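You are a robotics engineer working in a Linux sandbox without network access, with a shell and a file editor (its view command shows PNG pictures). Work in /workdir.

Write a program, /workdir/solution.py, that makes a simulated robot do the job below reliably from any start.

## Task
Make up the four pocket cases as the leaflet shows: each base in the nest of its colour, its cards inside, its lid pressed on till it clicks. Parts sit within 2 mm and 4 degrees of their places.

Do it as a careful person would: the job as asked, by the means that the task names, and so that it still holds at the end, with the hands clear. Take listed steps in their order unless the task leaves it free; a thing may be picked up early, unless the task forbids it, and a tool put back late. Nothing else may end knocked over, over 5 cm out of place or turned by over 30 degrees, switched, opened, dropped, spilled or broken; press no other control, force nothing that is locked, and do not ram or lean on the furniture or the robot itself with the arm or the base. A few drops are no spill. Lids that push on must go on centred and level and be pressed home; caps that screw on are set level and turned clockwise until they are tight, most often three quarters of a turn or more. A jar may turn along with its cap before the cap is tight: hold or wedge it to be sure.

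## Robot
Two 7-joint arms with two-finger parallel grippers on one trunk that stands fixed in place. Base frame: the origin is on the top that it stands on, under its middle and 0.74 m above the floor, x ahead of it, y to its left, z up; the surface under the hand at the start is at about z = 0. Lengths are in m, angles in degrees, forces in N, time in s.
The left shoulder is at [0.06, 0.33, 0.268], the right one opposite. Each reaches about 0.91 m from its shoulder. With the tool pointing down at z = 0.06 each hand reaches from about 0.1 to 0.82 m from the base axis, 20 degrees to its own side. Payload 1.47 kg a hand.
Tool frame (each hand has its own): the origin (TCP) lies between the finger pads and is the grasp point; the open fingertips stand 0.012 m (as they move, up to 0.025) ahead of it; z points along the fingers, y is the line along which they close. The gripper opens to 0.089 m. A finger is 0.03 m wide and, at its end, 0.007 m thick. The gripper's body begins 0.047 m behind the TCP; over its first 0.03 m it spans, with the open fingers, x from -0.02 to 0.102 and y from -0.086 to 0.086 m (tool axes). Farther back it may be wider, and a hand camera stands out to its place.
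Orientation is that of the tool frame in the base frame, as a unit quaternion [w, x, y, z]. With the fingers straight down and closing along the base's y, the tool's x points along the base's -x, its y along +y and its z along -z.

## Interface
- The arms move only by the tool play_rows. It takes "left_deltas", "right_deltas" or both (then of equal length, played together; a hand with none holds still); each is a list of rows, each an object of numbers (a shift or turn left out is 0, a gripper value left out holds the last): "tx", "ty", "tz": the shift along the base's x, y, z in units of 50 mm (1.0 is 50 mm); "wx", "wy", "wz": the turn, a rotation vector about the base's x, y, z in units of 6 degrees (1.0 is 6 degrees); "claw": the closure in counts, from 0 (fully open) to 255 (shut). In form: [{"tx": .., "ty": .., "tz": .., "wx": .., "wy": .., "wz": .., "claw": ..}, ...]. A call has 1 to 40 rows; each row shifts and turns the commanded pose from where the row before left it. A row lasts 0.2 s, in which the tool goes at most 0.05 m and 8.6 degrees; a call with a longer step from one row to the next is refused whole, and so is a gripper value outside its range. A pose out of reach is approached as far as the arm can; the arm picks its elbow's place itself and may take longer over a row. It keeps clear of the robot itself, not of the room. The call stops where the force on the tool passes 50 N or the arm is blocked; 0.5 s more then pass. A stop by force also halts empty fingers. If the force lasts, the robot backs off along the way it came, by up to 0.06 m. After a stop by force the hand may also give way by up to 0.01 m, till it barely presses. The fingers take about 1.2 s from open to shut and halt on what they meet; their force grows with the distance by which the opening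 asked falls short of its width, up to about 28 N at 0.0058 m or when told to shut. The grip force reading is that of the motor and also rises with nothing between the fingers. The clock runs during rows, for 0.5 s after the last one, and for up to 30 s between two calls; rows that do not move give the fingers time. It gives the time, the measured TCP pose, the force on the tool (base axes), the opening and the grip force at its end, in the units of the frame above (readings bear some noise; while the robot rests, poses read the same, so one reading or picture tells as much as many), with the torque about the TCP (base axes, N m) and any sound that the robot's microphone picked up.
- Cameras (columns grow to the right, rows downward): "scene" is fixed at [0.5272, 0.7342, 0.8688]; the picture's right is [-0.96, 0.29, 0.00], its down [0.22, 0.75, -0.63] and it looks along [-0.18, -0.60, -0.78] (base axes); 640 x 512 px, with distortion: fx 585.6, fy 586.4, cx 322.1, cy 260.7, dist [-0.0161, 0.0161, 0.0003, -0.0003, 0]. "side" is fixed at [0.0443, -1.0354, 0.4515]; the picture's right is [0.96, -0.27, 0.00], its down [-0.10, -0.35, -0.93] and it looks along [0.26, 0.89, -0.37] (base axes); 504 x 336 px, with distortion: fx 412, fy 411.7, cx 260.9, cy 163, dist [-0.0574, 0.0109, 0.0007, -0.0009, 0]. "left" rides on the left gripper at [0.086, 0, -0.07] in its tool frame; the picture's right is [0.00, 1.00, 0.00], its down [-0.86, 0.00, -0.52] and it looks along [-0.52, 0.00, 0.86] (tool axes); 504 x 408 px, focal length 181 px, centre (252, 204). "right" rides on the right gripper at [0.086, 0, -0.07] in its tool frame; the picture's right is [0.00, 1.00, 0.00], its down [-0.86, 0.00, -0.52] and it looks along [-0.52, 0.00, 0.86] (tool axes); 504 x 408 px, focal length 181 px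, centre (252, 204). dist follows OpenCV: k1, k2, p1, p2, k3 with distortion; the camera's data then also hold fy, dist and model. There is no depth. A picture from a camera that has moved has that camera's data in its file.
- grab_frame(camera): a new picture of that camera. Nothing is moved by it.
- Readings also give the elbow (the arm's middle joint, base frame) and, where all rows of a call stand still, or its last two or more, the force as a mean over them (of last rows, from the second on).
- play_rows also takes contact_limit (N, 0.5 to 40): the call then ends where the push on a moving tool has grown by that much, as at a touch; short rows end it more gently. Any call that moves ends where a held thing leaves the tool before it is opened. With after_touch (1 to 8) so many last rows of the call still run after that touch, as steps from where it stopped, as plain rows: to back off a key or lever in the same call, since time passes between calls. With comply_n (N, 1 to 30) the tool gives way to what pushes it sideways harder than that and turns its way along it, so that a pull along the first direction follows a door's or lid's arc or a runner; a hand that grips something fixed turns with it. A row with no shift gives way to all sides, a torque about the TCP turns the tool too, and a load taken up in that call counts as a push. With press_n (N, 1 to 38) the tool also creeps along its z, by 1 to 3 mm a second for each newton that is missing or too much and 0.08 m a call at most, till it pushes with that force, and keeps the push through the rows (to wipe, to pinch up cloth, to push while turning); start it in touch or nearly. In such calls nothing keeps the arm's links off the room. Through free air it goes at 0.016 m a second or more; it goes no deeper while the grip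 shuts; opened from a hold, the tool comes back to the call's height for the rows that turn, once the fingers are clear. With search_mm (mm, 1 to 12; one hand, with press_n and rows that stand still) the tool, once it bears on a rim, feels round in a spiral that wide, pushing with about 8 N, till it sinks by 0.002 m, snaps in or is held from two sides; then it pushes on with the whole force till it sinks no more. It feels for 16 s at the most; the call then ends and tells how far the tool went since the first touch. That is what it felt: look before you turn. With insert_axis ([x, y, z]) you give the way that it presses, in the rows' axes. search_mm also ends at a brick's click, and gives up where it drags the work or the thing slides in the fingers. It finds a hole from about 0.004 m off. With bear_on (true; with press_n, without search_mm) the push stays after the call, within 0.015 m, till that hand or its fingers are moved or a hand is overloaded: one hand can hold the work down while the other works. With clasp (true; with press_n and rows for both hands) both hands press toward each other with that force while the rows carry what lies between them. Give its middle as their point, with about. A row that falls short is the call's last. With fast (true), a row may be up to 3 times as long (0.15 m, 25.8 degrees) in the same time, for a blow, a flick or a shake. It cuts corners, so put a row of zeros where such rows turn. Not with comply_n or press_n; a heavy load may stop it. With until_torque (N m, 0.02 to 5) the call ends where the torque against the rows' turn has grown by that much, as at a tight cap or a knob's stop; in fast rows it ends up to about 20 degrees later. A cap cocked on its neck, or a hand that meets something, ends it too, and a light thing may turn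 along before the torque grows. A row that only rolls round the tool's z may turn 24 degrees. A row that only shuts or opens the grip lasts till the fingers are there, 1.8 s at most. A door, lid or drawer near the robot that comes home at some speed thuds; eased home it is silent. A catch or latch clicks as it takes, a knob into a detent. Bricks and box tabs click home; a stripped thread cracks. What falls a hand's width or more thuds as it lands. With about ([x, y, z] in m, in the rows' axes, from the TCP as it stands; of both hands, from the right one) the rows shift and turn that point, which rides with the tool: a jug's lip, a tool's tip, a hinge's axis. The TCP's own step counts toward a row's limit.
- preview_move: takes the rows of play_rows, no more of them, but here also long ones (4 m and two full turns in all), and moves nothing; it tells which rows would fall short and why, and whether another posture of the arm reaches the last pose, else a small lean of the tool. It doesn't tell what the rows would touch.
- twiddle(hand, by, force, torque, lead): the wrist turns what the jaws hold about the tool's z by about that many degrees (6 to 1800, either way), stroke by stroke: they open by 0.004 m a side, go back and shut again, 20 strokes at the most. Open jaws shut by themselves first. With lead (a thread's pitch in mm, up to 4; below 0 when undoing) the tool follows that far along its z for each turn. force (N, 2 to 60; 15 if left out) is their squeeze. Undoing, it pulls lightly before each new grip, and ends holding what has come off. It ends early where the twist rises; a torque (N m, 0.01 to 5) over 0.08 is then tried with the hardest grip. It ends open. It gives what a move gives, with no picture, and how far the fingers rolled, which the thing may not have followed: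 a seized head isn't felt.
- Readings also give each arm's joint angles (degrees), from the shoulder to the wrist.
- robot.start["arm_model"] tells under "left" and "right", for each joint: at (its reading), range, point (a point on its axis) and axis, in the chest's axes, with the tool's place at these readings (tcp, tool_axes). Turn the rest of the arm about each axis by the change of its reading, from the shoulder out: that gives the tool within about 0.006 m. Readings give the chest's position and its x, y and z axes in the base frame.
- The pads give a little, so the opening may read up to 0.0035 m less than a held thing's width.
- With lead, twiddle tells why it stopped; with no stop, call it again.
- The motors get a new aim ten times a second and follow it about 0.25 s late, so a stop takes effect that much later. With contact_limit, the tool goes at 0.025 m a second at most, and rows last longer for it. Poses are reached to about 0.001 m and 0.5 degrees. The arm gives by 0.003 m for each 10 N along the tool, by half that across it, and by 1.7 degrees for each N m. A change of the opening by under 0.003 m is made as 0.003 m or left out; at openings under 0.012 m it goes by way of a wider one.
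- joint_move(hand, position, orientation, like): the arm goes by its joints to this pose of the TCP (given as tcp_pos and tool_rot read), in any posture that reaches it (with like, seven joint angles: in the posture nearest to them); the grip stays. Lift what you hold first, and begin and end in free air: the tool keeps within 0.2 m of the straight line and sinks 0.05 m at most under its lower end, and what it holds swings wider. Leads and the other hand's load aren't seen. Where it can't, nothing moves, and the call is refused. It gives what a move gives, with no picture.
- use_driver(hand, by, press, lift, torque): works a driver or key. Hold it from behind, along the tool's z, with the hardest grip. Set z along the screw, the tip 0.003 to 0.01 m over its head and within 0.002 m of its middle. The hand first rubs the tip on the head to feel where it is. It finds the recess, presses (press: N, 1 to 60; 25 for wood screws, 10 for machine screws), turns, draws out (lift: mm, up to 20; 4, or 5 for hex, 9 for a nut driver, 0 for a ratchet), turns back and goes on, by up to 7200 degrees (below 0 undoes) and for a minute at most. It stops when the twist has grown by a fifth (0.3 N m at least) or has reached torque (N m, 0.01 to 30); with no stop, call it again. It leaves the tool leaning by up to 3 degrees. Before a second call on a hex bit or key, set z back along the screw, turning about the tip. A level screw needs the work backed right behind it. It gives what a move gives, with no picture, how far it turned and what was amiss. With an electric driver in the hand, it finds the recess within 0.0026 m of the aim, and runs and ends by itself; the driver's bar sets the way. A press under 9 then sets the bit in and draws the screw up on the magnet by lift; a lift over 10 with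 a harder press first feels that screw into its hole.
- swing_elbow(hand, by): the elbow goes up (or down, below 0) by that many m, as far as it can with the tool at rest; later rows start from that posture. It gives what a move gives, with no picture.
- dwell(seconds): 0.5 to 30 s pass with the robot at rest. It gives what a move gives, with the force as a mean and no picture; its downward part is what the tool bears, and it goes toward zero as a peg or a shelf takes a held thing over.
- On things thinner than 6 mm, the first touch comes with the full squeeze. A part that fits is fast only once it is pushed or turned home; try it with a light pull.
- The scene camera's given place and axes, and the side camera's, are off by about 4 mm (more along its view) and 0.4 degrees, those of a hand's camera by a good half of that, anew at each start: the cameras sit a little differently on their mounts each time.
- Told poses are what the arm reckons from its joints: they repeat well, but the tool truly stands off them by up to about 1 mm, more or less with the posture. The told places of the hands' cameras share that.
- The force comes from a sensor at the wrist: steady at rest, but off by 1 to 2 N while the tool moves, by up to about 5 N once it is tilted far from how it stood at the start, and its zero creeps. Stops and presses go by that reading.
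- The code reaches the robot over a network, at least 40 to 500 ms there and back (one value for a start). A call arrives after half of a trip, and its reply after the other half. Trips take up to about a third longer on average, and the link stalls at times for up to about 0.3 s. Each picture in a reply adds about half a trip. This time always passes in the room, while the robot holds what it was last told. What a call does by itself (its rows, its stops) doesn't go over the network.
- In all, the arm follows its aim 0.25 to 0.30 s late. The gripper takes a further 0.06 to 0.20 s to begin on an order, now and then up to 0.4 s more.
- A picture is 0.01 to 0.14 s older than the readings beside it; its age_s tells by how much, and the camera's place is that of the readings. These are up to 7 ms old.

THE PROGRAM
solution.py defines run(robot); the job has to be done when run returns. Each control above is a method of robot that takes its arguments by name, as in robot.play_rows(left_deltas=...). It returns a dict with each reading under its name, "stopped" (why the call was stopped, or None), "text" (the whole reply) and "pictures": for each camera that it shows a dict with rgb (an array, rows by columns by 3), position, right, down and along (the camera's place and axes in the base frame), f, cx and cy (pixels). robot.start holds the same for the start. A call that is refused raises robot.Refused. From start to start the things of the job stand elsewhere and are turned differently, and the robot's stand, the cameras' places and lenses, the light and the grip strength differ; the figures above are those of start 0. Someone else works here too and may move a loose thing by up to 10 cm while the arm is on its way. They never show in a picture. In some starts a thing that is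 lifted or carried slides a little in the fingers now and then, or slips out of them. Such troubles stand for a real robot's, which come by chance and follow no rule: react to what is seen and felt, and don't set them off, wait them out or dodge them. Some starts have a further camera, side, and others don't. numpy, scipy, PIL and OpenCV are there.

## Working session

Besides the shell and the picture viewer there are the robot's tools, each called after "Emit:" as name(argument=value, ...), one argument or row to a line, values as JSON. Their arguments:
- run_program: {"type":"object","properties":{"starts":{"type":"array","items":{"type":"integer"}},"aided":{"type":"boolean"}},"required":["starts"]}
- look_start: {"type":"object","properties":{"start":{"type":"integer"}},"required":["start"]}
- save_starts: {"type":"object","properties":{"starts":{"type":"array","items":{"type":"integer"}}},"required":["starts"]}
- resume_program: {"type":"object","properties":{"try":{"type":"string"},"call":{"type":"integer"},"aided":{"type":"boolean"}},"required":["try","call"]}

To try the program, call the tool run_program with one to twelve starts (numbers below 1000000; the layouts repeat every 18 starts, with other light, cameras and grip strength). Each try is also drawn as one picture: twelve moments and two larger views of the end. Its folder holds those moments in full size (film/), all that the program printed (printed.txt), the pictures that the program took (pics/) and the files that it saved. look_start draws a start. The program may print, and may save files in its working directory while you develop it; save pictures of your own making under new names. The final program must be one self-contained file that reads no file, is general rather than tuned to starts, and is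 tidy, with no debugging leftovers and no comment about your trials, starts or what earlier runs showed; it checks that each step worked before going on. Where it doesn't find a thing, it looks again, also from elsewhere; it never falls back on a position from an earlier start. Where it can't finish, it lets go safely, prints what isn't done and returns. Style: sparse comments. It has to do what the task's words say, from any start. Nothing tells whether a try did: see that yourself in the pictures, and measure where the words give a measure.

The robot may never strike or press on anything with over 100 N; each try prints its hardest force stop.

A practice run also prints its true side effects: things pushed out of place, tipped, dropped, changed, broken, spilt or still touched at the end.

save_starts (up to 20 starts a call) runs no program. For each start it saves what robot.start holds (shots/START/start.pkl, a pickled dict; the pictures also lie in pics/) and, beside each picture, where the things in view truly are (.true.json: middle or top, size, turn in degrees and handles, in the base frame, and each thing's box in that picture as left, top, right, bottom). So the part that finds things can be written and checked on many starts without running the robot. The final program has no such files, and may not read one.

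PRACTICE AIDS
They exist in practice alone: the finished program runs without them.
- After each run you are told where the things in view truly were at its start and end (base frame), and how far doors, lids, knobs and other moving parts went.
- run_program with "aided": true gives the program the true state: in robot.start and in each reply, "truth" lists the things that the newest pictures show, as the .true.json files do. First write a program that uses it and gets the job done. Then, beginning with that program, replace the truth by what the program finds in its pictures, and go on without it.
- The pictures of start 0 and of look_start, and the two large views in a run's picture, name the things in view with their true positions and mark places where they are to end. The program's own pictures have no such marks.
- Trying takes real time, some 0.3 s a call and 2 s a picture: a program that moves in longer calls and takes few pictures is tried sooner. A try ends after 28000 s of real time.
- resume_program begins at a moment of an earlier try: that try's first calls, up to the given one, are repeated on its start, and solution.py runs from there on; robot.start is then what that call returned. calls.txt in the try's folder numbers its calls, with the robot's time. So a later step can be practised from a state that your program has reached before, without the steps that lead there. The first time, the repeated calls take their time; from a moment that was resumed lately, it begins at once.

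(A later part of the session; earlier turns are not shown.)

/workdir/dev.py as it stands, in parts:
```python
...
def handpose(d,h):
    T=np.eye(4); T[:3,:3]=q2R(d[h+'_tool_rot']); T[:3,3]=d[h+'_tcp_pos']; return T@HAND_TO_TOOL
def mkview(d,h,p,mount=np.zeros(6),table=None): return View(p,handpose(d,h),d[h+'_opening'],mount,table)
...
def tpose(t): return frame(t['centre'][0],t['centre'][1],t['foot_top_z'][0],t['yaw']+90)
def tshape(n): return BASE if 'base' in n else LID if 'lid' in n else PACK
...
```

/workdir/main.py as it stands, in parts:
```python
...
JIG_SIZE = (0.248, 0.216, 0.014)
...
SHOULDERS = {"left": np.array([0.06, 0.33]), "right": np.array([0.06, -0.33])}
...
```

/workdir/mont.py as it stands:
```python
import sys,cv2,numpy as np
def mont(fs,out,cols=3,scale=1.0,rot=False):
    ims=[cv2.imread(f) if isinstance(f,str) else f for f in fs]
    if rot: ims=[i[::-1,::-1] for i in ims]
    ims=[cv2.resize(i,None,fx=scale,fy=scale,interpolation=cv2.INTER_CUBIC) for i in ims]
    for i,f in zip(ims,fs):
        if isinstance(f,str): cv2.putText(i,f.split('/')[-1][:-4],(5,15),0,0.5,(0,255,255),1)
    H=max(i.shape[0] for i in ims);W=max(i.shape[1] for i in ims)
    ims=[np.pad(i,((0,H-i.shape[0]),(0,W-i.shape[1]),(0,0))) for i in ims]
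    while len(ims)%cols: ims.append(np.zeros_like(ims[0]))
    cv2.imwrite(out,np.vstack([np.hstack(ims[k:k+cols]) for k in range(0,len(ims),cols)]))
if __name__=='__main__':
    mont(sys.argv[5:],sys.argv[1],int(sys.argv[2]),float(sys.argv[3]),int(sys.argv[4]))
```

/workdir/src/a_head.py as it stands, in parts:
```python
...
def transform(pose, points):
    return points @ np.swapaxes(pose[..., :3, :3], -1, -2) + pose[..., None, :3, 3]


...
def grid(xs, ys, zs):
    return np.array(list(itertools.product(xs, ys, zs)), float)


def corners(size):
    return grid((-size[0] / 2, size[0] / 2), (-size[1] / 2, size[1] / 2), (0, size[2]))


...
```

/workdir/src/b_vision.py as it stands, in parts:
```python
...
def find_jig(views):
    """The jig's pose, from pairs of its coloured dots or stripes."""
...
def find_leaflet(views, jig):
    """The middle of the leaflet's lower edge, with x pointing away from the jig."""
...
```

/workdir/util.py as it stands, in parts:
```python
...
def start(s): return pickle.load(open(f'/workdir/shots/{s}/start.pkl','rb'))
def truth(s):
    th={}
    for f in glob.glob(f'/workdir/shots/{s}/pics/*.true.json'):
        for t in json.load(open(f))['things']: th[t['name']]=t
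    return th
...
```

```bash
cd /workdir; cat src/b_vision.py; cat dev.py; cat util.py
```

```text
# ---------------------------------------------------------------- pictures

def table_colour(rgb, where, known):
    """The commonest colour among the given pixels, or its present shade if it is known."""
    pixels = rgb[where] + 1
    tints = np.log(pixels[:, ::2] / pixels[:, 1:2])
    if known is None:
        counts, *bins = np.histogram2d(*tints.T, bins=60, range=((0.1, 0.7), (-0.7, -0.1)))
        peak = np.unravel_index(cv2.GaussianBlur(counts, (0, 0), 2).argmax(), counts.shape)
        tint = np.array([bins[0][peak[0]], bins[1][peak[1]]])
    else:
        tint = np.log(known[::2] / known[1])
    alike = pixels[np.abs(tints - tint).max(axis=1) < 0.09]
    if len(alike) < 1500:
        return known
    colour = np.median(alike, axis=0) if known is None else known
    return colour * np.percentile(alike[:, 1], 60) / colour[1]


def label_colours(rgb):
    """Names each pixel of a picture that has been balanced on the table."""
    hue, saturation, value = cv2.split(cv2.cvtColor(rgb, cv2.COLOR_RGB2HSV))
    hue = (hue + 60) % 360 - 60
    labels = np.full(hue.shape, OTHER, np.uint8)
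    labels[(saturation < 0.17) | (value < 36)] = BLACK
    labels[(saturation < 0.17) & (value > 145)] = WHITE
    for label, low, high, least, most, bright in (
            (TABLE, 12, 40, 0.28, 0.70, 36), (BOARD, 30, 65, 0.13, 0.40, 120), (BAND, 29, 41, 0.42, 0.80, 105),
            (RED, -8, 10, 0.33, 1, 24), (PINK, -55, -8, 0.12, 0.65, 70), (YELLOW, 41, 65, 0.45, 1, 60),
            (GREEN, 95, 155, 0.20, 1, 0), (TEAL, 155, 200, 0.20, 1, 50), (BLUE, 205, 250, 0.25, 1, 0)):
        labels[(hue >= low) & (hue < high) & (saturation > least) & (saturation <= most)
               & (value > bright) & (value * saturation > 9)] = label
    return labels


class View:
    """A hand camera's picture, with the pose it was taken from and its pixels named by colour."""

    def __init__(self, picture, hand, opening, mount, table):
        self.rgb = np.asarray(picture["rgb"], np.float32)
        self.focal = picture["f"]
        self.centre = np.array([picture["cx"], picture["cy"]]) - 0.5
        # The camera's axes are told more finely than the tool's, its place less finely.
        axes = Rotation.from_matrix(np.array([picture[k] for k in ("right", "down", "along")]).T).as_matrix()
        on_hand = frame(*CAMERA_PLACE, pitch=-CAMERA_TILT) @ frame(yaw=90, roll=180)
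        self.hand = hand.copy()
        self.hand[:3, :3] = axes @ on_hand[:3, :3].T
        self.told = self.hand @ on_hand
        self.camera = self.told @ from_vector(mount)
        self.blocked = self.finger_mask(opening)
        rows, columns = np.indices(self.blocked.shape)
        spots = self.onto_plane(np.dstack([columns, rows]), 0)
        nearby = (np.abs(spots[..., 0] - 0.33) < 0.35) & (np.abs(spots[..., 1]) < 0.7)
        smooth = cv2.GaussianBlur(self.rgb, (0, 0), 0.8)
        self.table = table_colour(smooth, nearby & ~self.blocked, table)
        shade = np.median(smooth, axis=(0, 1)) + 1 if self.table is None else self.table
        self.labels = label_colours((smooth * (np.array([100, 75, 57]) / shade)).astype(np.float32))
        self.labels[self.blocked] = HIDDEN
        across, down = (cv2.Sobel(np.sqrt(smooth + 4), cv2.CV_32F, dx, 1 - dx) for dx in (1, 0))
        self.gradients = np.dstack([np.sum(a * b, axis=2) * ~self.blocked
                                    for a, b in ((across, across), (across, down), (down, down))])

    def finger_mask(self, opening):
        mask = np.zeros(self.rgb.shape[:2], bool)
        mask[int(0.8 * len(mask)):] = True
        inner, tip = opening / 2, -fingertip(opening)
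        pad = ((inner, tip), (inner + 0.007, tip), (inner, tip + 0.04), (inner + 0.014, tip + 0.04))
        link = ((inner, tip + 0.035), (inner + 0.016, tip + 0.032), (inner + 0.034, tip + 0.05),
                (0.06, 0.075), (0.02, 0.075))
        for side, (outline, half) in itertools.product((-1, 1), ((pad, 0.015), (link, 0.010))):
            points = np.array([(x, side * y, z) for x in (-half, half) for y, z in outline])
            mask |= self.cover(transform(self.hand, points), 3)
        return mask

    def project(self, points):
        local = (points - self.camera[:3, 3]) @ self.camera[:3, :3]
        return local[..., :2] / np.maximum(local[..., 2:], 0.005) * self.focal + self.centre

    def onto_plane(self, pixels, z):
        flat = (pixels - self.centre) / self.focal
        rays = flat @ self.camera[:3, :2].T + self.camera[:3, 2]
        return self.camera[:3, 3] + rays * (z - self.camera[2, 3]) / np.minimum(rays[..., 2:], -0.01)

    def cover(self, points, margin=0):
        """The pixels within the outline of these points."""
        mask = np.zeros(self.rgb.shape[:2], np.uint8)
        hull = cv2.convexHull(np.round(self.project(points)).astype(np.int32))
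        cv2.fillConvexPoly(mask, hull, 1)
        return cv2.dilate(mask, np.ones((2 * margin + 1,) * 2, np.uint8)) > 0

    def at(self, image, points, outside):
        column, row = np.moveaxis(np.round(self.project(points)).astype(int), -1, 0)
        inside = (row >= 3) & (row < image.shape[0] - 3) & (column >= 3) & (column < image.shape[1] - 3)
        return np.where(inside, image[row * inside, column * inside], outside)

    def label(self, points):
        return self.at(self.labels, points, HIDDEN)

    def blobs(self, mask, z, smallest, largest):
        """The patches of the mask whose area on the plane at z is within bounds, as points on that plane."""
        mask = cv2.morphologyEx(mask.astype(np.uint8), cv2.MORPH_OPEN, np.ones((2, 2), np.uint8))
        count, patches, stats, _ = cv2.connectedComponentsWithStats(mask, connectivity=4)
        for index in range(1, count):
            if stats[index, cv2.CC_STAT_AREA] >= 25:
                points = self.onto_plane(np.argwhere(patches == index)[:, ::-1], z)
                depth = (points - self.camera[:3, 3]) @ self.camera[:3, 2]
                area = np.sum(depth ** 3) / (self.focal ** 2 * (self.camera[2, 3] - z))
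                if smallest < area < largest:
                    yield points

    def normals(self, pose, rows):
        pixels = self.project(transform(pose, rows[:, :3]))
        along = self.project(transform(pose, rows[:, :3] + 1e-5 * rows[:, 3:])) - pixels
        return along[:, ::-1] * (1, -1) / np.linalg.norm(along, axis=1, keepdims=True)

    def edge_strength(self, points, normals):
        """From 0 to 1, how plainly the picture shows an edge with that normal at each point."""
        gradients = cv2.remap(self.gradients, self.project(points).astype(np.float32), None, cv2.INTER_LINEAR)
        nx, ny = normals.T
        slope = np.sqrt(np.abs(np.sum(gradients * np.c_[nx * nx, 2 * nx * ny, ny * ny], axis=-1)))
        return slope / (slope + 6)

    def edges_across(self, pixels, normals, reach):
        """How far along each normal the strongest nearby edge lies, and whether there is one."""
        steps = np.arange(-reach - 2, reach + 2.01, 0.25)
        lines = pixels[:, None] + normals[:, None] * steps[:, None]
        along = (normals[:, ::-1] * (-1, 1))[:, None]
        profiles = sum(cv2.remap(self.rgb, (lines + k * along).astype(np.float32), None, cv2.INTER_LINEAR)
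                       for k in (-1, 0, 1)) / 3
        slope = 4 * np.linalg.norm(gaussian_filter1d(profiles, 2.4, axis=1, order=1), axis=2)
        peaks = (slope >= np.roll(slope, 1, axis=1)) & (slope >= np.roll(slope, -1, axis=1))
        weight = slope * peaks * (np.abs(steps) <= reach) * np.exp(-0.5 * (steps / reach) ** 2)
        best = np.clip(weight.argmax(axis=1), 2, len(steps) - 3)
        before, peak, after = (slope[np.arange(len(best)), best + k] for k in (-2, 0, 2))
        fraction = np.clip(0.5 * (before - after) / np.minimum(before - 2 * peak + after, -1e-6), -1, 1)
        return steps[best] + 0.5 * fraction, weight.max(axis=1) > 2.5


# ---------------------------------------------------------------- fitting models to pictures

Fit = namedtuple("Fit", "pose information support score", defaults=(0,))


def climb(score, poses, spread, rounds=6, count=250):
    """Random search for the pose of best score, from the given poses on."""
    random = np.random.default_rng(0)
    for step in range(rounds):
        best = poses[np.argsort(-score(poses))[:12]]
        changes = from_vector(random.normal(size=(count, 6)) * spread * 0.7 ** step)
        poses = np.concatenate([best, best[random.integers(len(best), size=count)] @ changes])
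    return poses[np.argmax(score(poses))]


def segment(start, end, count):
    """Rows of point and direction along an edge, short of its ends."""
    start, end = np.array(start, float), np.array(end, float)
    points = start + (end - start) * np.linspace(0, 1, count + 2)[1:-1, None]
    return np.hstack([points, np.tile((end - start) / np.linalg.norm(end - start), (count, 1))])


def rectangle(x, y, length, width, z, counts):
    ring = [(x + a * length / 2, y + b * width / 2, z) for a, b in ((-1, -1), (1, -1), (1, 1), (-1, 1))]
    return [segment(ring[i], ring[(i + 1) % 4], counts[i % 2]) for i in range(4)]


def jig_edges(eye):
    edges = rectangle(0, 0, *JIG_SIZE, (30, 30))
    angles = np.linspace(0, 2 * np.pi, 20, endpoint=False)
    radial = np.c_[np.cos(angles), np.sin(angles), 0 * angles]
    for x, y in NESTS.values():
        edges += rectangle(x, np.sign(y) * STRIPE_Y, *STRIPE_SIZE, JIG_SIZE[2], (14, 2))
        edges.append(np.hstack([radial * DOT_RADIUS + (x, y, NEST_FLOOR), np.cross((0, 0, 1), radial)]))
    return np.vstack(edges)


def part_edges(shape, eye):
    """The part's outline as seen from the eye, and the plain edges within it."""
    edges = []
    insets, heights = np.array(shape.profile).T
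    for axis, side in itertools.product((0, 1), (-1, 1)):
        beyond = side * eye[axis] - shape.size[axis] / 2
        levels = [shape.profile[np.argmax((-beyond - insets) / np.maximum(eye[2] - heights, MM))]]
        slant = beyond / max(eye[2], MM)
        if slant > 0.1:
            levels.append(shape.near_edge)
        elif slant < -0.25 and shape.far_edge:
            levels.append(shape.far_edge)
        for inset, height in levels:
            ends = np.full((2, 3), float(height))
            ends[:, axis] = side * (shape.size[axis] / 2 - inset)
            ends[:, 1 - axis] = np.array([-1, 1]) * (shape.size[1 - axis] / 2 - 0.004)
            edges.append(segment(*ends, (24 if axis else 18) // (1 if (inset, height) == levels[0] else 2)))
    if shape is PACK:
        edges += [segment((x, -0.022, PACK.size[2]), (x, 0.022, PACK.size[2]), 12) for x in BAND_X]
    return np.vstack(edges)


def fit_edges(views, pose, edges, spread, reaches=(3, 2, 1.5), covers=(), change=(0, 0, 0, 0, 0, 0)):
    """Refines a pose against the pictures' edges. covers are outlines that stand in front of the thing."""
    masks = [np.any([view.blocked] + [view.cover(points, 3) for points in covers], axis=0) for view in views]
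    change = np.array(change, float)
    nudges = from_vector(np.eye(6) * 1e-5)
    for reach in reaches:
        now = pose @ from_vector(change)
        slopes, offsets, seen = [np.zeros((0, 6))], [np.zeros(0)], 0
        for view, mask in zip(views, masks):
            rows = edges(relative(now, view.camera)[:3, 3])
            rows = rows[~view.at(mask, transform(now, rows[:, :3]), True)]
            if len(rows) < 2:
                continue
            pixels = view.project(transform(now, rows[:, :3]))
            normals = view.normals(now, rows)
            offset, found = view.edges_across(pixels, normals, reach)
            moved = view.project(transform(now @ nudges, rows[:, :3])) - pixels
            slopes.append((np.sum(moved * normals, axis=2).T / 1e-5)[found])
            offsets.append(offset[found])
            seen += len(rows)
        slopes, offsets, step = np.vstack(slopes), np.concatenate(offsets), np.zeros(6)
        for scale in np.geomspace(reach, max(0.35, reach / 5), 6):
            weights = 1 / (1 + ((offsets - slopes @ step) / scale) ** 2)
            information = slopes.T @ (slopes * weights[:, None]) + np.diag(spread ** -2)
            step = np.linalg.solve(information, slopes.T @ (weights * offsets) - change / spread ** 2)
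        change += step
    support = np.sum(np.exp(-0.5 * ((offsets - slopes @ step) / 0.5) ** 2)) / max(seen, 30)
    return Fit(pose @ from_vector(change), information, support)


def colour_match(view, poses, shape, colour):
    """For each pose, the shares of the part's area that do and don't show its colour, and the shares
    of a ring round it that show that colour and that show table or jig."""
    length, width, height = shape.size
    xs, ys = np.linspace(-1, 1, 10) * (length / 2 - 0.003), np.linspace(-1, 1, 5) * (width / 2 - 0.003)
    area = grid(xs, ys, [height])
    if shape is not PACK:
        area = np.vstack([area, grid(xs[::3], ys[::2], [0.002])])
    banded = (shape is PACK) & (area[:, 0] > BAND_X[0]) & (area[:, 0] < BAND_X[1])
    labels = view.label(transform(poses, area))
    right = labels == np.where(banded, BAND, colour)
    wrong = ~right & ~np.isin(labels, (HIDDEN, OTHER, BLACK, WHITE))
    ring = np.vstack(rectangle(0, 0, length + 0.008, width + 0.008, 0, (9, 6)))
    eyes = np.einsum("nij,ni->nj", poses[:, :3, :3], view.camera[:3, 3] - poses[:, :3, 3])
    faces_away = np.sum((eyes[:, None] - ring[:, :3]) * np.cross(ring[:, 3:], (0, 0, 1)), axis=2) < 0
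    around = view.label(transform(poses, ring[:, :3] + faces_away[..., None] * (0, 0, height)))
    return (right.mean(axis=1), wrong.mean(axis=1), np.mean(around == colour, axis=1),
            np.isin(around, (TABLE, BOARD)).mean(axis=1))


def colour_score(views, poses, shape, colour):
    matches = (colour_match(view, poses, shape, colour) for view in views)
    return sum(right - wrong - spill for right, wrong, spill, _ in matches) / len(views)


def fit_part(views, pose, shape, colour, spread, effort=300):
    """Searches round the pose for the best match of edges and colour, and refines it."""
    rows = [part_edges(shape, relative(pose, view.camera)[:3, 3]) for view in views]
    normals = [view.normals(pose, edges) for view, edges in zip(views, rows)]

    def score(poses):
        strength = np.mean([view.edge_strength(transform(poses, edges[:, :3]), across).mean(axis=1)
                            for view, edges, across in zip(views, rows, normals)], axis=0)
        return strength + 0.3 * colour_score(views, poses, shape, colour)

    changes = np.random.default_rng(0).normal(size=(4 * effort, 6)) * spread
    changes *= np.linspace(0, 1, len(changes))[:, None] ** 0.5
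    best = climb(score, pose @ from_vector(changes), 0.3 * spread, 5, effort)
    fit = fit_edges(views, pose, lambda eye: part_edges(shape, eye), spread, (1.5, 1.25, 1),
                    change=to_vector(relative(pose, best)))
    return fit._replace(score=score(fit.pose[None])[0])


def shows(view, pose, shape, colour):
    right, wrong, spill, ground = (share[0] for share in colour_match(view, pose[None], shape, colour))
    return right > 0.5 and wrong < 0.25 and spill < 0.3 and ground > 0.25


def poses_over(points, z, count=400):
    """Level poses of any heading, spread over the points."""
    random = np.random.default_rng(0)
    vectors = np.zeros((count, 6))
    vectors[:, :2] = points[random.integers(len(points), size=count), :2]
    vectors[:, 2] = z
    vectors[:, 5] = random.uniform(-np.pi, np.pi, count)
    return from_vector(vectors)


def find_parts(view, colour, ignored):
    """Parts of this colour that lie flat on the table, each as a fit for every shape it may have."""
    shapes = (BASE, LID) if colour in NESTS else (PACK,)
    area = shapes[0].size[0] * shapes[0].size[1]
    mask = (view.labels == colour) & ~ignored
    found = []
    for points in view.blobs(mask, 0.015, 0.25 * area, 6 * area):
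        for _ in range(2):
            if len(points) < 25 or min(np.linalg.norm(points[0, :2] - s) for s in SHOULDERS.values()) > 0.9:
                break
            pose = climb(lambda poses: colour_score([view], poses, shapes[-1], colour),
                         poses_over(points, 0), slack(8, 8, 0, 0, 0, 14))
            if not shows(view, pose, shapes[-1], colour):
                break
            found.append({shape: fit_part([view], pose, shape, colour, slack(5, 4, 0.3, 0.03, 0.03, 3), 120)
                          for shape in shapes})
            rest = points[~view.at(view.cover(transform(pose, corners(shapes[-1].size)), 3), points, True)]
            points = rest if len(rest) > 0.2 * len(points) else []
    return found


def find_jig(views):
    """The jig's pose, from pairs of its coloured dots or stripes."""
    marks, wanted = [], []
    for colour, (x, y) in NESTS.items():
        stripe = grid(x + np.linspace(-0.034, 0.034, 6), [np.sign(y) * STRIPE_Y], [JIG_SIZE[2]])
        dot = grid((x - 0.011, x + 0.011), (y - 0.011, y + 0.011), [NEST_FLOOR])
        marks += [stripe, dot]
        wanted += [colour] * (len(stripe) + len(dot))
    marks += [grid((-0.118, 0, 0.118), np.linspace(-0.09, 0.09, 5), [JIG_SIZE[2]])]
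    marks, wanted = np.vstack(marks), np.array(wanted + [BOARD] * 15)

    def score(view, poses):
        labels = view.label(transform(poses, marks))
        return np.mean(np.where(labels == wanted, 1, -0.5 * (labels != HIDDEN)), axis=1)

    found = []
    for view in views:
        spots = [(colour, points[:, :2].mean(axis=0)) for colour in NESTS
                 for points in view.blobs(view.labels == colour, 0.012, 0.0005, 0.002)]
        guesses = []
        for ((first, p), (second, q)), on_stripes in itertools.product(itertools.combinations(spots, 2), (0, 1)):
            a, b = (np.array(NESTS[c]) * (1, STRIPE_Y / 0.052 if on_stripes else 1) for c in (first, second))
            if first != second and abs(np.linalg.norm(q - p) - np.linalg.norm(b - a)) < 0.012:
                yaw = np.degrees(np.arctan2(*(q - p)[::-1]) - np.arctan2(*(b - a)[::-1]))
                guesses.append(frame(*(p + q) / 2, yaw=yaw) @ frame(*-(a + b) / 2))
        if guesses:
            pose = climb(lambda poses: score(view, poses), np.array(guesses), slack(4, 4, 0, 0, 0, 2), 4, 100)
            found.append((score(view, pose[None])[0], view, pose))
    best, view, pose = max(found, key=lambda entry: entry[0], default=(0, None, None))
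    if best < 0.4:
        return None
    return fit_edges([view], pose, jig_edges, slack(9, 9, 0.01, 0.001, 0.001, 3), (4, 3, 2)).pose


def find_leaflet(views, jig):
    """The middle of the leaflet's lower edge, with x pointing away from the jig."""
    half = LEAFLET_WIDTH / 2
    face = frame(pitch=LEAFLET_LEAN)
    along, up = np.linspace(-half, half, 22)[1:-1], np.linspace(0.01, 0.1, 8)
    margin = transform(face, np.vstack([grid([0], along, [0.005, 0.011]), grid([0], (0.006 - half, half - 0.006), up)]))
    beyond = np.vstack([grid([-0.007], along, [0]), transform(face, grid([0], (-half - 0.01, half + 0.01), up))])

    def score(poses):
        total = 0
        for view in views:
            inner, outer = view.label(transform(poses, margin)), view.label(transform(poses, beyond))
            total += np.mean((inner == WHITE) + 0.7 * (inner == BLACK) - (inner == TABLE), axis=1)
            total += np.mean((outer == TABLE) * 1.0 - (outer == WHITE) - 0.7 * (outer == BLACK), axis=1)
        return total

    guesses = grid(np.arange(0.13, 0.4, 0.008), np.arange(-0.3, 0.31, 0.04), np.arange(-24, 25, 4) * DEG)
    poses = jig @ from_vector(np.insert(guesses, [2, 2, 2], 0, axis=1))
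    pose = climb(score, poses, slack(4, 15, 0, 0, 0, 2))
    return pose if score(pose[None])[0] > 1 else None


def calibrate(sightings, jig, mount):
    """The jig's pose and the camera's offset on its mount that best explain one hand's views of the jig."""
    scatter = np.diag(slack(0.4, 0.4, 0.4, 0.06, 0.06, 0.06) ** 2)
    weights = [np.linalg.cholesky(np.linalg.inv(np.linalg.inv(information) + scatter)).T
               for _, _, information in sightings]

    def errors(x):
        place = frame(x[0], x[1], yaw=x[2] / DEG)
        misses = [weight @ to_vector(relative(place, told @ from_vector(x[3:]) @ seen))
                  for weight, (told, seen, _) in zip(weights, sightings)]
        return np.concatenate(misses + [x[3:] / slack(3, 3, 3, 0.4, 0.4, 0.4)])

    x = least_squares(errors, np.r_[jig[:2, 3], heading(jig) * DEG, mount], x_scale=MM, loss="soft_l1", f_scale=2).x
    return frame(x[0], x[1], yaw=x[2] / DEG), x[3:]

import sys,pickle,glob,json,time,types,os
import numpy as np,cv2
src=''.join(open(f).read() for f in sorted(glob.glob('/workdir/src/[a-e]_*.py')))
open('/workdir/main.py','w').write(src)
from main import *
from util import start,truth,q2R
from mont import mont
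PAL=np.array([(255,0,255),(60,60,60),(60,80,110),(170,200,200),(0,120,220),(0,0,255),(255,0,0),(0,160,0),(0,0,0),(255,255,255),(0,255,255),(200,150,255),(220,220,0)],np.uint8)
def handpose(d,h):
    T=np.eye(4); T[:3,:3]=q2R(d[h+'_tool_rot']); T[:3,3]=d[h+'_tcp_pos']; return T@HAND_TO_TOOL
def mkview(d,h,p,mount=np.zeros(6),table=None): return View(p,handpose(d,h),d[h+'_opening'],mount,table)
def canvas(v,k=2,gamma=1): return cv2.resize((255*(v.rgb[:,:,::-1]/255)**gamma).astype('u1'),None,fx=k,fy=k,interpolation=cv2.INTER_CUBIC)
def dots(im,v,X,k=2,col=(0,255,255),r=14):
    for u in v.project(X):
        if abs(u).max()<2000: cv2.circle(im,tuple(np.round((u+.5)*k*16-8).astype(int)),r,col,-1,cv2.LINE_AA,4)
    return im
def drawpart(im,v,T,shape,k=2,col=(0,255,255)): return dots(im,v,transform(T,part_edges(shape,relative(T,v.camera)[:3,3])[:,:3]),k,col)
CN={v:k for k,v in COLOUR_NAMES.items()}
def tpose(t): return frame(t['centre'][0],t['centre'][1],t['foot_top_z'][0],t['yaw']+90)
def tshape(n): return BASE if 'base' in n else LID if 'lid' in n else PACK
def calib(L,ks,verbose=True):
    mount=np.zeros(6); S=[]; J=None
    for k in ks:
        v=mkview(*L[k],mount)
        if J is None: J=find_jig([v])
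        f=fit_edges([v],J,jig_edges,slack(5,5,5,1,1,1),(4,3,2,1.5))
        S.append((v.told,relative(v.camera,f.pose),f.information)); J,mount=calibrate(S,J,mount)
        if verbose: print(k,round(f.support,2),J[:2,3].round(4),round(heading(J),2),(mount/slack(1,1,1,1,1,1)).round(2))
    if verbose:
        for t,s,_ in S: print((to_vector(relative(J,t@from_vector(mount)@s))/slack(1,1,1,1,1,1)).round(2))
    return J,mount
import json,cv2,numpy as np,pickle,glob
from scipy.spatial.transform import Rotation as Rot
def loadpic(f):
    f=f.replace('.png','')
    d=json.load(open(f+'.json')); d['rgb']=cv2.imread(f+'.png')[:,:,::-1].copy()
    for k in ('position','right','down','along'): d[k]=np.array(d[k])
    return d
def start(s): return pickle.load(open(f'/workdir/shots/{s}/start.pkl','rb'))
def truth(s):
    th={}
    for f in glob.glob(f'/workdir/shots/{s}/pics/*.true.json'):
        for t in json.load(open(f))['things']: th[t['name']]=t
    return th
def q2R(q): return Rot.from_quat([q[1],q[2],q[3],q[0]]).as_matrix()
```

```bash
cd /workdir; cat solution.py; cat mont.py; cat t7.py; ls runs runs/*; cat shots/0/pics/000_scene.true.json | head -80
```

```text
import numpy as np, time, pickle
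from scipy.spatial.transform import Rotation as Rot
def q2R(q): return Rot.from_quat([q[1],q[2],q[3],q[0]]).as_matrix()
def R2q(R):
    q=Rot.from_matrix(R).as_quat(); return [q[3],q[0],q[1],q[2]]
R0=np.array([[-1,0,0],[0,1,0],[0,0,-1.]])
def down(yaw=0,pitch=0):
    return Rot.from_euler('z',yaw,degrees=True).as_matrix()@Rot.from_euler('y',-pitch,degrees=True).as_matrix()@R0
class B:
    def __init__(s,robot): s.r=robot; s.last=robot.start; s.log=[]
    def pose(s,h): return np.array(s.last[h+'_tcp_pos']),q2R(s.last[h+'_tool_rot'])
    def move(s,h,p,R=None,claw=None,step=0.04,astep=8,hold=1,**kw):
        p0,Ra=s.pose(h)
        if R is None: R=Ra
        d=np.array(p)-p0; w=Rot.from_matrix(R@Ra.T).as_rotvec(degrees=True)
        n=int(max(1,np.ceil(np.linalg.norm(d)/step),np.ceil(np.linalg.norm(w)/astep)))
        row=dict(tx=d[0]/n/.05,ty=d[1]/n/.05,tz=d[2]/n/.05,wx=w[0]/n/6,wy=w[1]/n/6,wz=w[2]/n/6)
        if claw is not None: row['claw']=claw
        rows=[row]*n+[{}]*hold
        t=time.time()
        s.last=s.r.play_rows(**{h+'_deltas':rows},**kw)
        p1,R1=s.pose(h)
        print('move',h,np.round(p,4),'err mm',np.round((p1-p)*1000,1),'ang',np.round(Rot.from_matrix(R1@R.T).as_rotvec(degrees=True),2),s.last['stopped'],list(s.last['pictures']),'t',s.last['time_s'],'F',s.last[h+'_ft_force'],'op',s.last[h+'_opening'],s.last[h+'_grasp_force'],'J',s.last[h+'_joint angles'],'rt %.1f'%(time.time()-t))
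        return s.last
    def grab(s,c):
        g=s.r.grab_frame(camera=c); s.g=g; s.log.append(({k:v for k,v in s.last.items() if k!='pictures'},c,g['pictures'][c])); pickle.dump(s.log,open('log.pkl','wb')); return g["pictures"][c]
def run(robot):
    b=B(robot); h='left'
    b.move(h,[0.36,0.1,0.12],down(0))
    p0,R0_=b.pose(h); cmd=p0.copy()
    def step(d,n=1,tag='',**kw):
        nonlocal cmd
        d=np.array(d)/1000; cmd=cmd+d
        b.last=robot.play_rows(left_deltas=[dict(tx=d[0]/n/.05,ty=d[1]/n/.05,tz=d[2]/n/.05)]*n,**kw)
        p,R=b.pose(h); print(tag,d*1000,'err',np.round((p-cmd)*1000,1),np.round(Rot.from_matrix(R@R0_.T).as_rotvec(degrees=True),1),b.last['left_joint angles'])
    for k in range(6): step([0,0,-5])
    for k in range(8): step([0,0,-1])
    for k in range(10): step([0.2,0,0])
    for k in range(4): step([0,0,5]);step([0,0,-5])
    for k in range(6): step([0,0,-2],2,'cl',contact_limit=5)
    for k in range(4): step([0,0,2],2,'comply',comply_n=5)
    for k in range(3): step([0,0,0],3,'still')
    for k in range(4): step([0,0,-.1],1,'tiny')
import sys,cv2,numpy as np
def mont(fs,out,cols=3,scale=1.0,rot=False):
    ims=[cv2.imread(f) if isinstance(f,str) else f for f in fs]
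    if rot: ims=[i[::-1,::-1] for i in ims]
    ims=[cv2.resize(i,None,fx=scale,fy=scale,interpolation=cv2.INTER_CUBIC) for i in ims]
    for i,f in zip(ims,fs):
        if isinstance(f,str): cv2.putText(i,f.split('/')[-1][:-4],(5,15),0,0.5,(0,255,255),1)
    H=max(i.shape[0] for i in ims);W=max(i.shape[1] for i in ims)
    ims=[np.pad(i,((0,H-i.shape[0]),(0,W-i.shape[1]),(0,0))) for i in ims]
    while len(ims)%cols: ims.append(np.zeros_like(ims[0]))
    cv2.imwrite(out,np.vstack([np.hstack(ims[k:k+cols]) for k in range(0,len(ims),cols)]))
if __name__=='__main__':
    mont(sys.argv[5:],sys.argv[1],int(sys.argv[2]),float(sys.argv[3]),int(sys.argv[4]))
from dev import *
import collections
C=collections.Counter(); E=collections.defaultdict(list); bad=[]
for s in range(36):
    st=start(s); th=truth(s); t0=time.time()
    V=[mkview(st,h,st['pictures'][h]) for h in('left','right')]
    J=find_jig(V); Lf=find_leaflet(V,J)
    far=[]
    for v in V:
        ign=v.cover(transform(J,corners(JIG_SIZE)),0)|v.cover(transform(Lf@frame(pitch=LEAFLET_LEAN),grid([0],(-.21,.21),(0,.306))),3)
        P=v.onto_plane(np.argwhere(cv2.erode((v.labels==TABLE).astype('u1'),np.ones((5,5))))[:,::-1],0); Q=transform(np.linalg.inv(J),P); far.append(np.percentile(Q[:,0],99.5))
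        got=set()
        for c in COLOUR_NAMES:
            for fits in find_parts(v,c,ign):
                sh=max(fits,key=lambda k:fits[k].support); T=fits[sh].pose
                m=[(apart(T,tpose(t)),n) for n,t in th.items() if n.startswith(COLOUR_NAMES[c])]
                d,n=min(m) if m else (9,'')
                if d>.02: C['false']+=1; print(s,'false',COLOUR_NAMES[c],T[:2,3].round(3),round(fits[sh].support,2)); bad.append(drawpart(canvas(v,1),v,T,sh,1)); continue
                got.add(n); C['ok']+=1
                e=wrap(heading(T)-heading(tpose(th[n])),360 if sh is PACK else 180); E[sh.name].append((d*1000,e,fits[sh].support))
                if abs(e)>5: print(s,n,'yaw',e); bad.append(drawpart(canvas(v,1),v,T,sh,1))
                if sh is not tshape(n): C['kind '+COLOUR_NAMES[c]]+=1; print(s,n,'kind',{k.name:round(f.support,2) for k,f in fits.items()},round(np.linalg.norm(v.camera[:3,3]-T[:3,3]),2))
        for n,t in th.items():
            if n=='leaflet' or n in got: continue
            r,w,_,_=colour_match(v,tpose(t)[None],tshape(n),CN[n.split()[0]])
            if r[0]+w[0]>.8: C['miss']+=1; print(s,'miss',n,np.round(colour_match(v,tpose(t)[None],tshape(n),CN[n.split()[0]]),2).ravel()); bad.append(drawpart(canvas(v,1),v,tpose(t),tshape(n),1))
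    if s<18: print(s,'far edge rel jig',np.round(far,3),'abs',round(far[0]+J[:2,3]@J[:2,0],3),'leaflet',relative(J,Lf)[0,3].round(3),'%.1fs'%(time.time()-t0))
print(C)
for k,e in E.items(): print(k,np.percentile(np.abs(e),[5,50,95,100],axis=0).round(2).T.tolist())
if bad: mont(bad[:12],'a.png',4,.9,True)
runs:
002_start0
003_start0
004_start0
005_start12
006_start12
007_start6
008_start6

runs/002_start0:
calls.txt
film
film.png
pics
printed.txt
solution.py

runs/003_start0:
calls.txt
film
film.png
pics
printed.txt
solution.py

runs/004_start0:
calls.txt
film
film.png
log.pkl
pics
printed.txt
solution.py

runs/005_start12:
calls.txt
film
film.png
log.pkl
pics
printed.txt
solution.py

runs/006_start12:
calls.txt
film
film.png
log.pkl
pics
printed.txt
solution.py

runs/007_start6:
calls.txt
film
film.png
pics
prev.pkl
printed.txt
solution.py

runs/008_start6:
calls.txt
film
film.png
pics
printed.txt
solution.py
{"time_s": 0.0, "things": [{"name": "red pocket case base", "centre": [0.146, -0.161, 0.009], "size": [0.059, 0.099, 0.017], "yaw": -124.0, "tilt": 0, "foot_top_z": [0.0, 0.017], "box": [348, 145, 399, 176]}, {"name": "white card pack", "centre": [0.271, 0.457, 0.011], "size": [0.05, 0.09, 0.022], "yaw": 65.0, "tilt": 0, "foot_top_z": [0.0, 0.022], "box": [404, 416, 466, 462]}, {"name": "blue pocket case base", "centre": [0.086, 0.192, 0.009], "size": [0.059, 0.099, 0.017], "yaw": 13.0, "tilt": 0, "foot_top_z": [0.0, 0.017], "box": [440, 252, 498, 305]}, {"name": "yellow card pack", "centre": [0.464, -0.26, 0.011], "size": [0.05, 0.09, 0.022], "yaw": -66.0, "tilt": 0, "foot_top_z": [0.0, 0.022], "box": [197, 143, 233, 177]}, {"name": "green pocket case base", "centre": [0.159, 0.057, 0.009], "size": [0.059, 0.099, 0.017], "yaw": 57.0, "tilt": 0, "foot_top_z": [0.0,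 0.017], "box": [378, 216, 432, 252]}, {"name": "pink card pack", "centre": [0.231, -0.361, 0.011], "size": [0.05, 0.09, 0.022], "yaw": 118.0, "tilt": 0, "foot_top_z": [0.0, 0.022], "box": [289, 95, 332, 128]}, {"name": "black pocket case base", "centre": [0.318, -0.255, 0.009], "size": [0.059, 0.099, 0.017], "yaw": -104.0, "tilt": 0, "foot_top_z": [0.0, 0.017], "box": [264, 136, 309, 160]}, {"name": "teal card pack", "centre": [0.346, 0.183, 0.011], "size": [0.05, 0.09, 0.022], "yaw": -12.0, "tilt": 0, "foot_top_z": [0.0, 0.022], "box": [317, 281, 351, 333]}, {"name": "red pocket case lid", "centre": [0.282, -0.489, 0.013], "size": [0.059, 0.099, 0.025], "yaw": -172.0, "tilt": 0, "foot_top_z": [0.0, 0.025], "box": [258, 67, 293, 102]}, {"name": "blue pocket case lid", "centre": [0.487, 0.178, 0.013], "size": [0.059, 0.099, 0.025], "yaw": -105.0, "tilt": 0, "foot_top_z": [0.0, 0.025], "box": [224, 305, 284, 343]}, {"name": "green pocket case lid", "centre": [0.347, 0.341, 0.013], "size": [0.059, 0.099, 0.025], "yaw": -69.0, "tilt": 0, "foot_top_z": [0.0, 0.025], "box": [328, 352, 397, 419]}, {"name": "black pocket case lid", "centre": [0.513, -0.466, 0.013], "size": [0.059, 0.099, 0.025], "yaw": 13.0, "tilt": 0, "foot_top_z": [0.0, 0.025], "box": [165, 90, 205, 126]}, {"name": "leaflet", "centre": [0.658, -0.081, 0.133], "size": [0.42, 0.193, 0.265], "yaw": -90.0, "tilt": 0, "foot_top_z": [0.0, 0.265], "box": [61, 68, 209, 342]}]}
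```

View /workdir/start0/pics/000_scene.png

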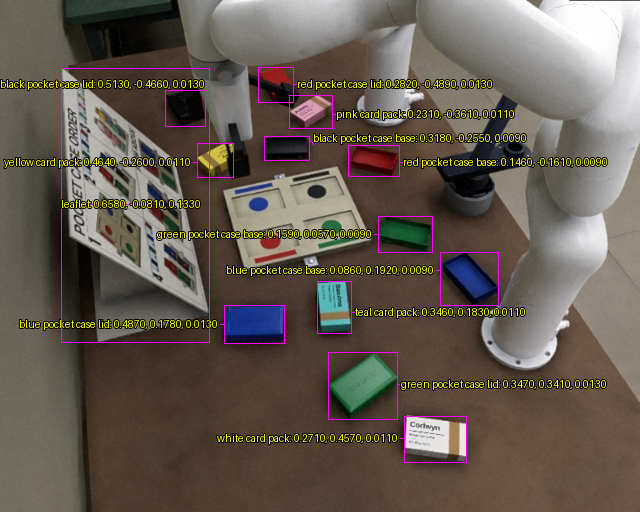

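```bash
cd /workdir; cat > lay.py <<'E'
from dev import *
import pickle
COL={'red':(0,0,220),'blue':(220,60,0),'green':(0,150,0),'black':(30,30,30),'white':(255,255,255),'yellow':(0,220,255),'pink':(200,150,255),'teal':(200,200,0)}
W={}
for s in range(36):
    st=start(s); th=truth(s)
    V=[mkview(st,h,st['pictures'][h]) for h in('left','right')]
    J=find_jig(V); Lf=find_leaflet(V,J)
    W[s]=dict(jig=J,leaf=Lf,th=th,hands={h:handpose(st,h) for h in('left','right')},joints={h:st[h+'_joint angles'] for h in ('left','right')})
for s in range(18):
    for n,t in W[s+18]['th'].items(): W[s]['th'].setdefault(n,t)
    for n,t in W[s]['th'].items(): W[s+18]['th'].setdefault(n,t)
pickle.dump(W,open('worlds.pkl','wb'))
def px(P): return np.c_[250-P[:,1]*320,300-P[:,0]*320].round().astype(np.int32)
ims=[]
for s in range(18):
    w=W[s]; im=np.full((340,500,3),(120,140,170),np.uint8)
    cv2.fillConvexPoly(im,cv2.convexHull(px(transform(w['jig'],corners(JIG_SIZE)))),(190,220,220))
    cv2.polylines(im,[cv2.convexHull(px(transform(w['leaf'],grid((0,.193),(-.21,.21),[0]))))],True,(255,255,255),2)
    for p in list(SHOULDERS.values())+[np.zeros(2)]: cv2.circle(im,tuple(px(p[None])[0]),15,(255,255,255),-1)
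    for h,T in w['hands'].items():
        a=px(transform(T,np.array([[0,0,0],[-.08,0,0]]))); cv2.line(im,tuple(a[0]),tuple(a[1]),(255,0,255),1); cv2.circle(im,tuple(a[0]),3,(255,0,255),1)
    for n,t in w['th'].items():
        if n=='leaflet': continue
        H=cv2.convexHull(px(transform(tpose(t),corners(tshape(n).size))))
        if 'base' in n: cv2.polylines(im,[H],True,COL[n.split()[0]],2)
        else: cv2.fillConvexPoly(im,H,COL[n.split()[0]])
    cv2.putText(im,f'{s} n={len(w["th"])-1}',(5,20),0,.6,(0,0,0),2); ims.append(im)
mont(ims,'a.png',4,.95)
E
python3 lay.py
```

```text
(no output)
```

View /workdir/a.png

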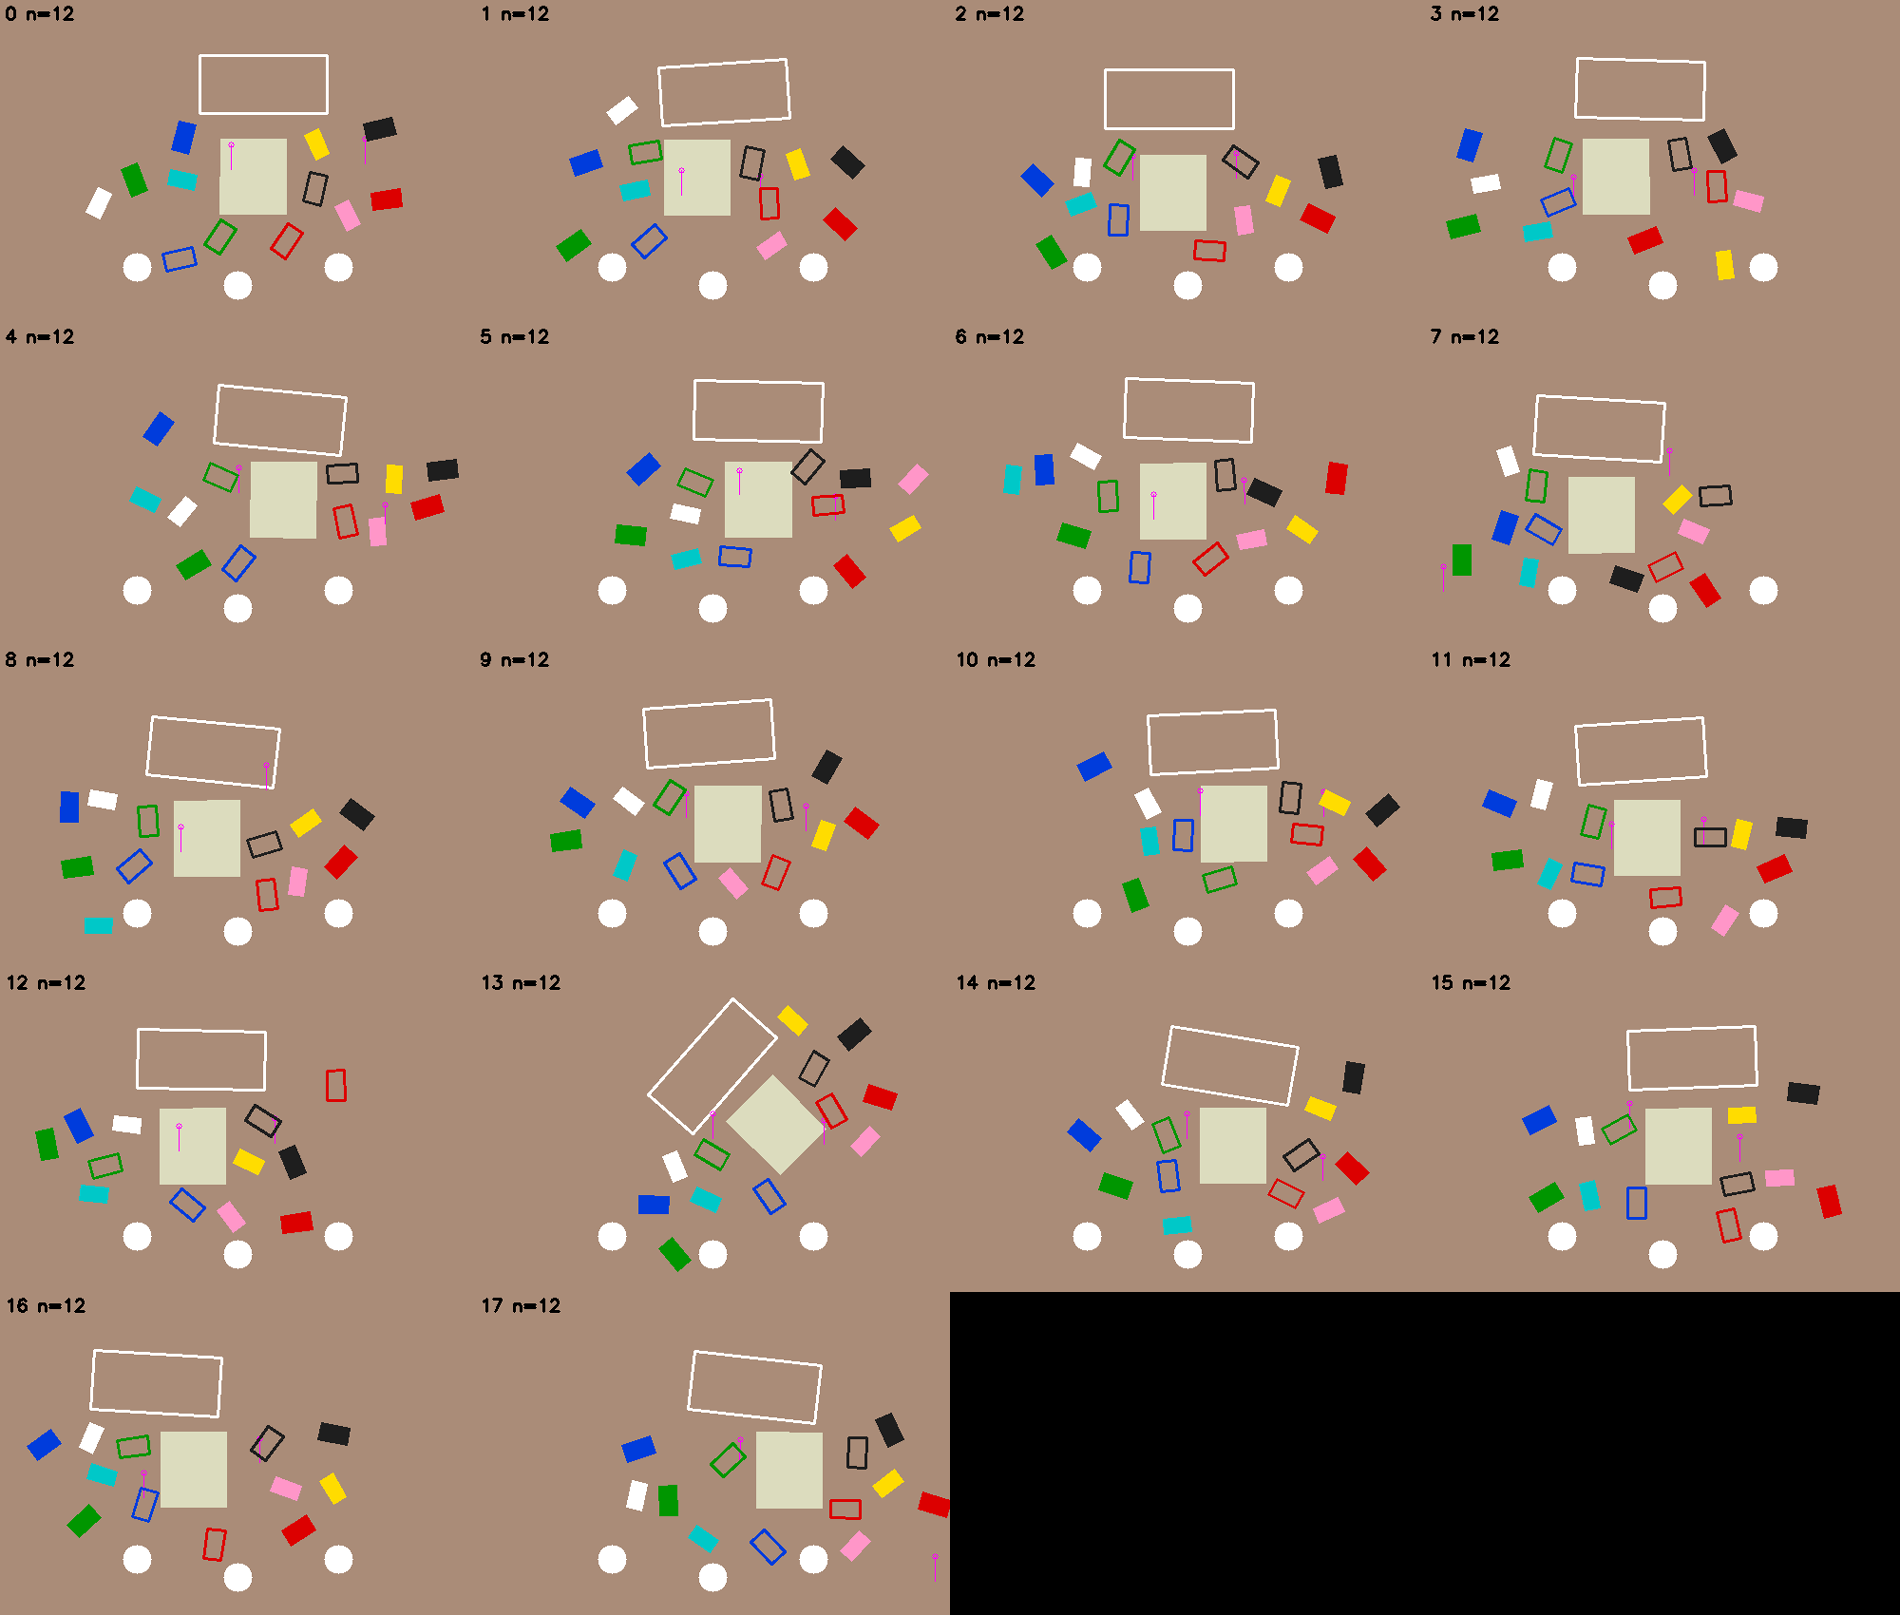

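```bash
cd /workdir; python3 - <<'E'
import cv2,numpy as np,glob
from mont import mont
fs=sorted(glob.glob('shots/*/pics/000_side.png'))
print(len(fs))
a=[cv2.resize(cv2.imread(f'shots/{s}/pics/000_scene.png'),None,fx=1.4,fy=1.4,interpolation=cv2.INTER_CUBIC) for s in (13,14)]
b=[cv2.resize(cv2.imread(f),None,fx=1.78,fy=1.78,interpolation=cv2.INTER_CUBIC) for f in fs[1:3]]
mont(a+b,'a.png',2,1)
E
python3 - <<'E'
import pickle
P=pickle.load(open('/workdir/runs/007_start6/prev.pkl','rb'))
print(type(P),len(P)); 
it=P.items() if isinstance(P,dict) else enumerate(P)
seen=set()
for k,v in it:
    s=str(v)[-330:]
    key=s[-60:]
    if key not in seen and len(seen)<6: seen.add(key); print(k,s)
E
```

```text
36
<class 'list'> 409
0 (0, 'red base', 0.146, -0.161, 'left', np.float64(0.498), -80, 46, 0, 'left hand would fall short: row 4, 5, 6 (row 4: the arm would meet the other arm; short by 0.008 m and 2.0 degrees; another posture of the arm reaches the last pose)')
3 (0, 'blue base', 0.086, 0.192, 'left', np.float64(0.14), -79, 182, 15, 'every row is in reach')
4 (0, 'blue base', 0.086, 0.192, 'left', np.float64(0.14), -79, 2, 0, "left hand would fall short: row 5, 6 (row 5: the arm would meet the robot's body; short by 0.04 m and 0.0 degrees; no clear posture reaches the last pose from here; it does with the tool turned by [16.0, 25.0, 0.0] degrees about the base axes)")
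5 (0, 'blue base', 0.086, 0.192, 'left', np.float64(0.14), -79, 2, -15, "left hand would fall short: row 6 (row 6: the arm would meet the robot's body; short by 0.018 m and 0.0 degrees; no clear posture reaches the last pose from here; it does with the tool turned by [8.0, 12.0, 3.0] degrees about the base axes)")
6 (0, 'blue base', 0.086, 0.192, 'left', np.float64(0.14), -79, 2, -30, 'every row is in reach')
7 (0, 'pink pack', 0.231, -0.361, 'left', np.float64(0.712), -76, 284, 0, 'left hand would fall short: row 4, 5, 6 (row 4: the arm would meet the other arm; short by 0.012 m and 0.0 degrees; no clear posture reaches the last pose from here; it does with the tool turned by [-14.0, 4.0, 0.0] degrees about the base axes)')
```

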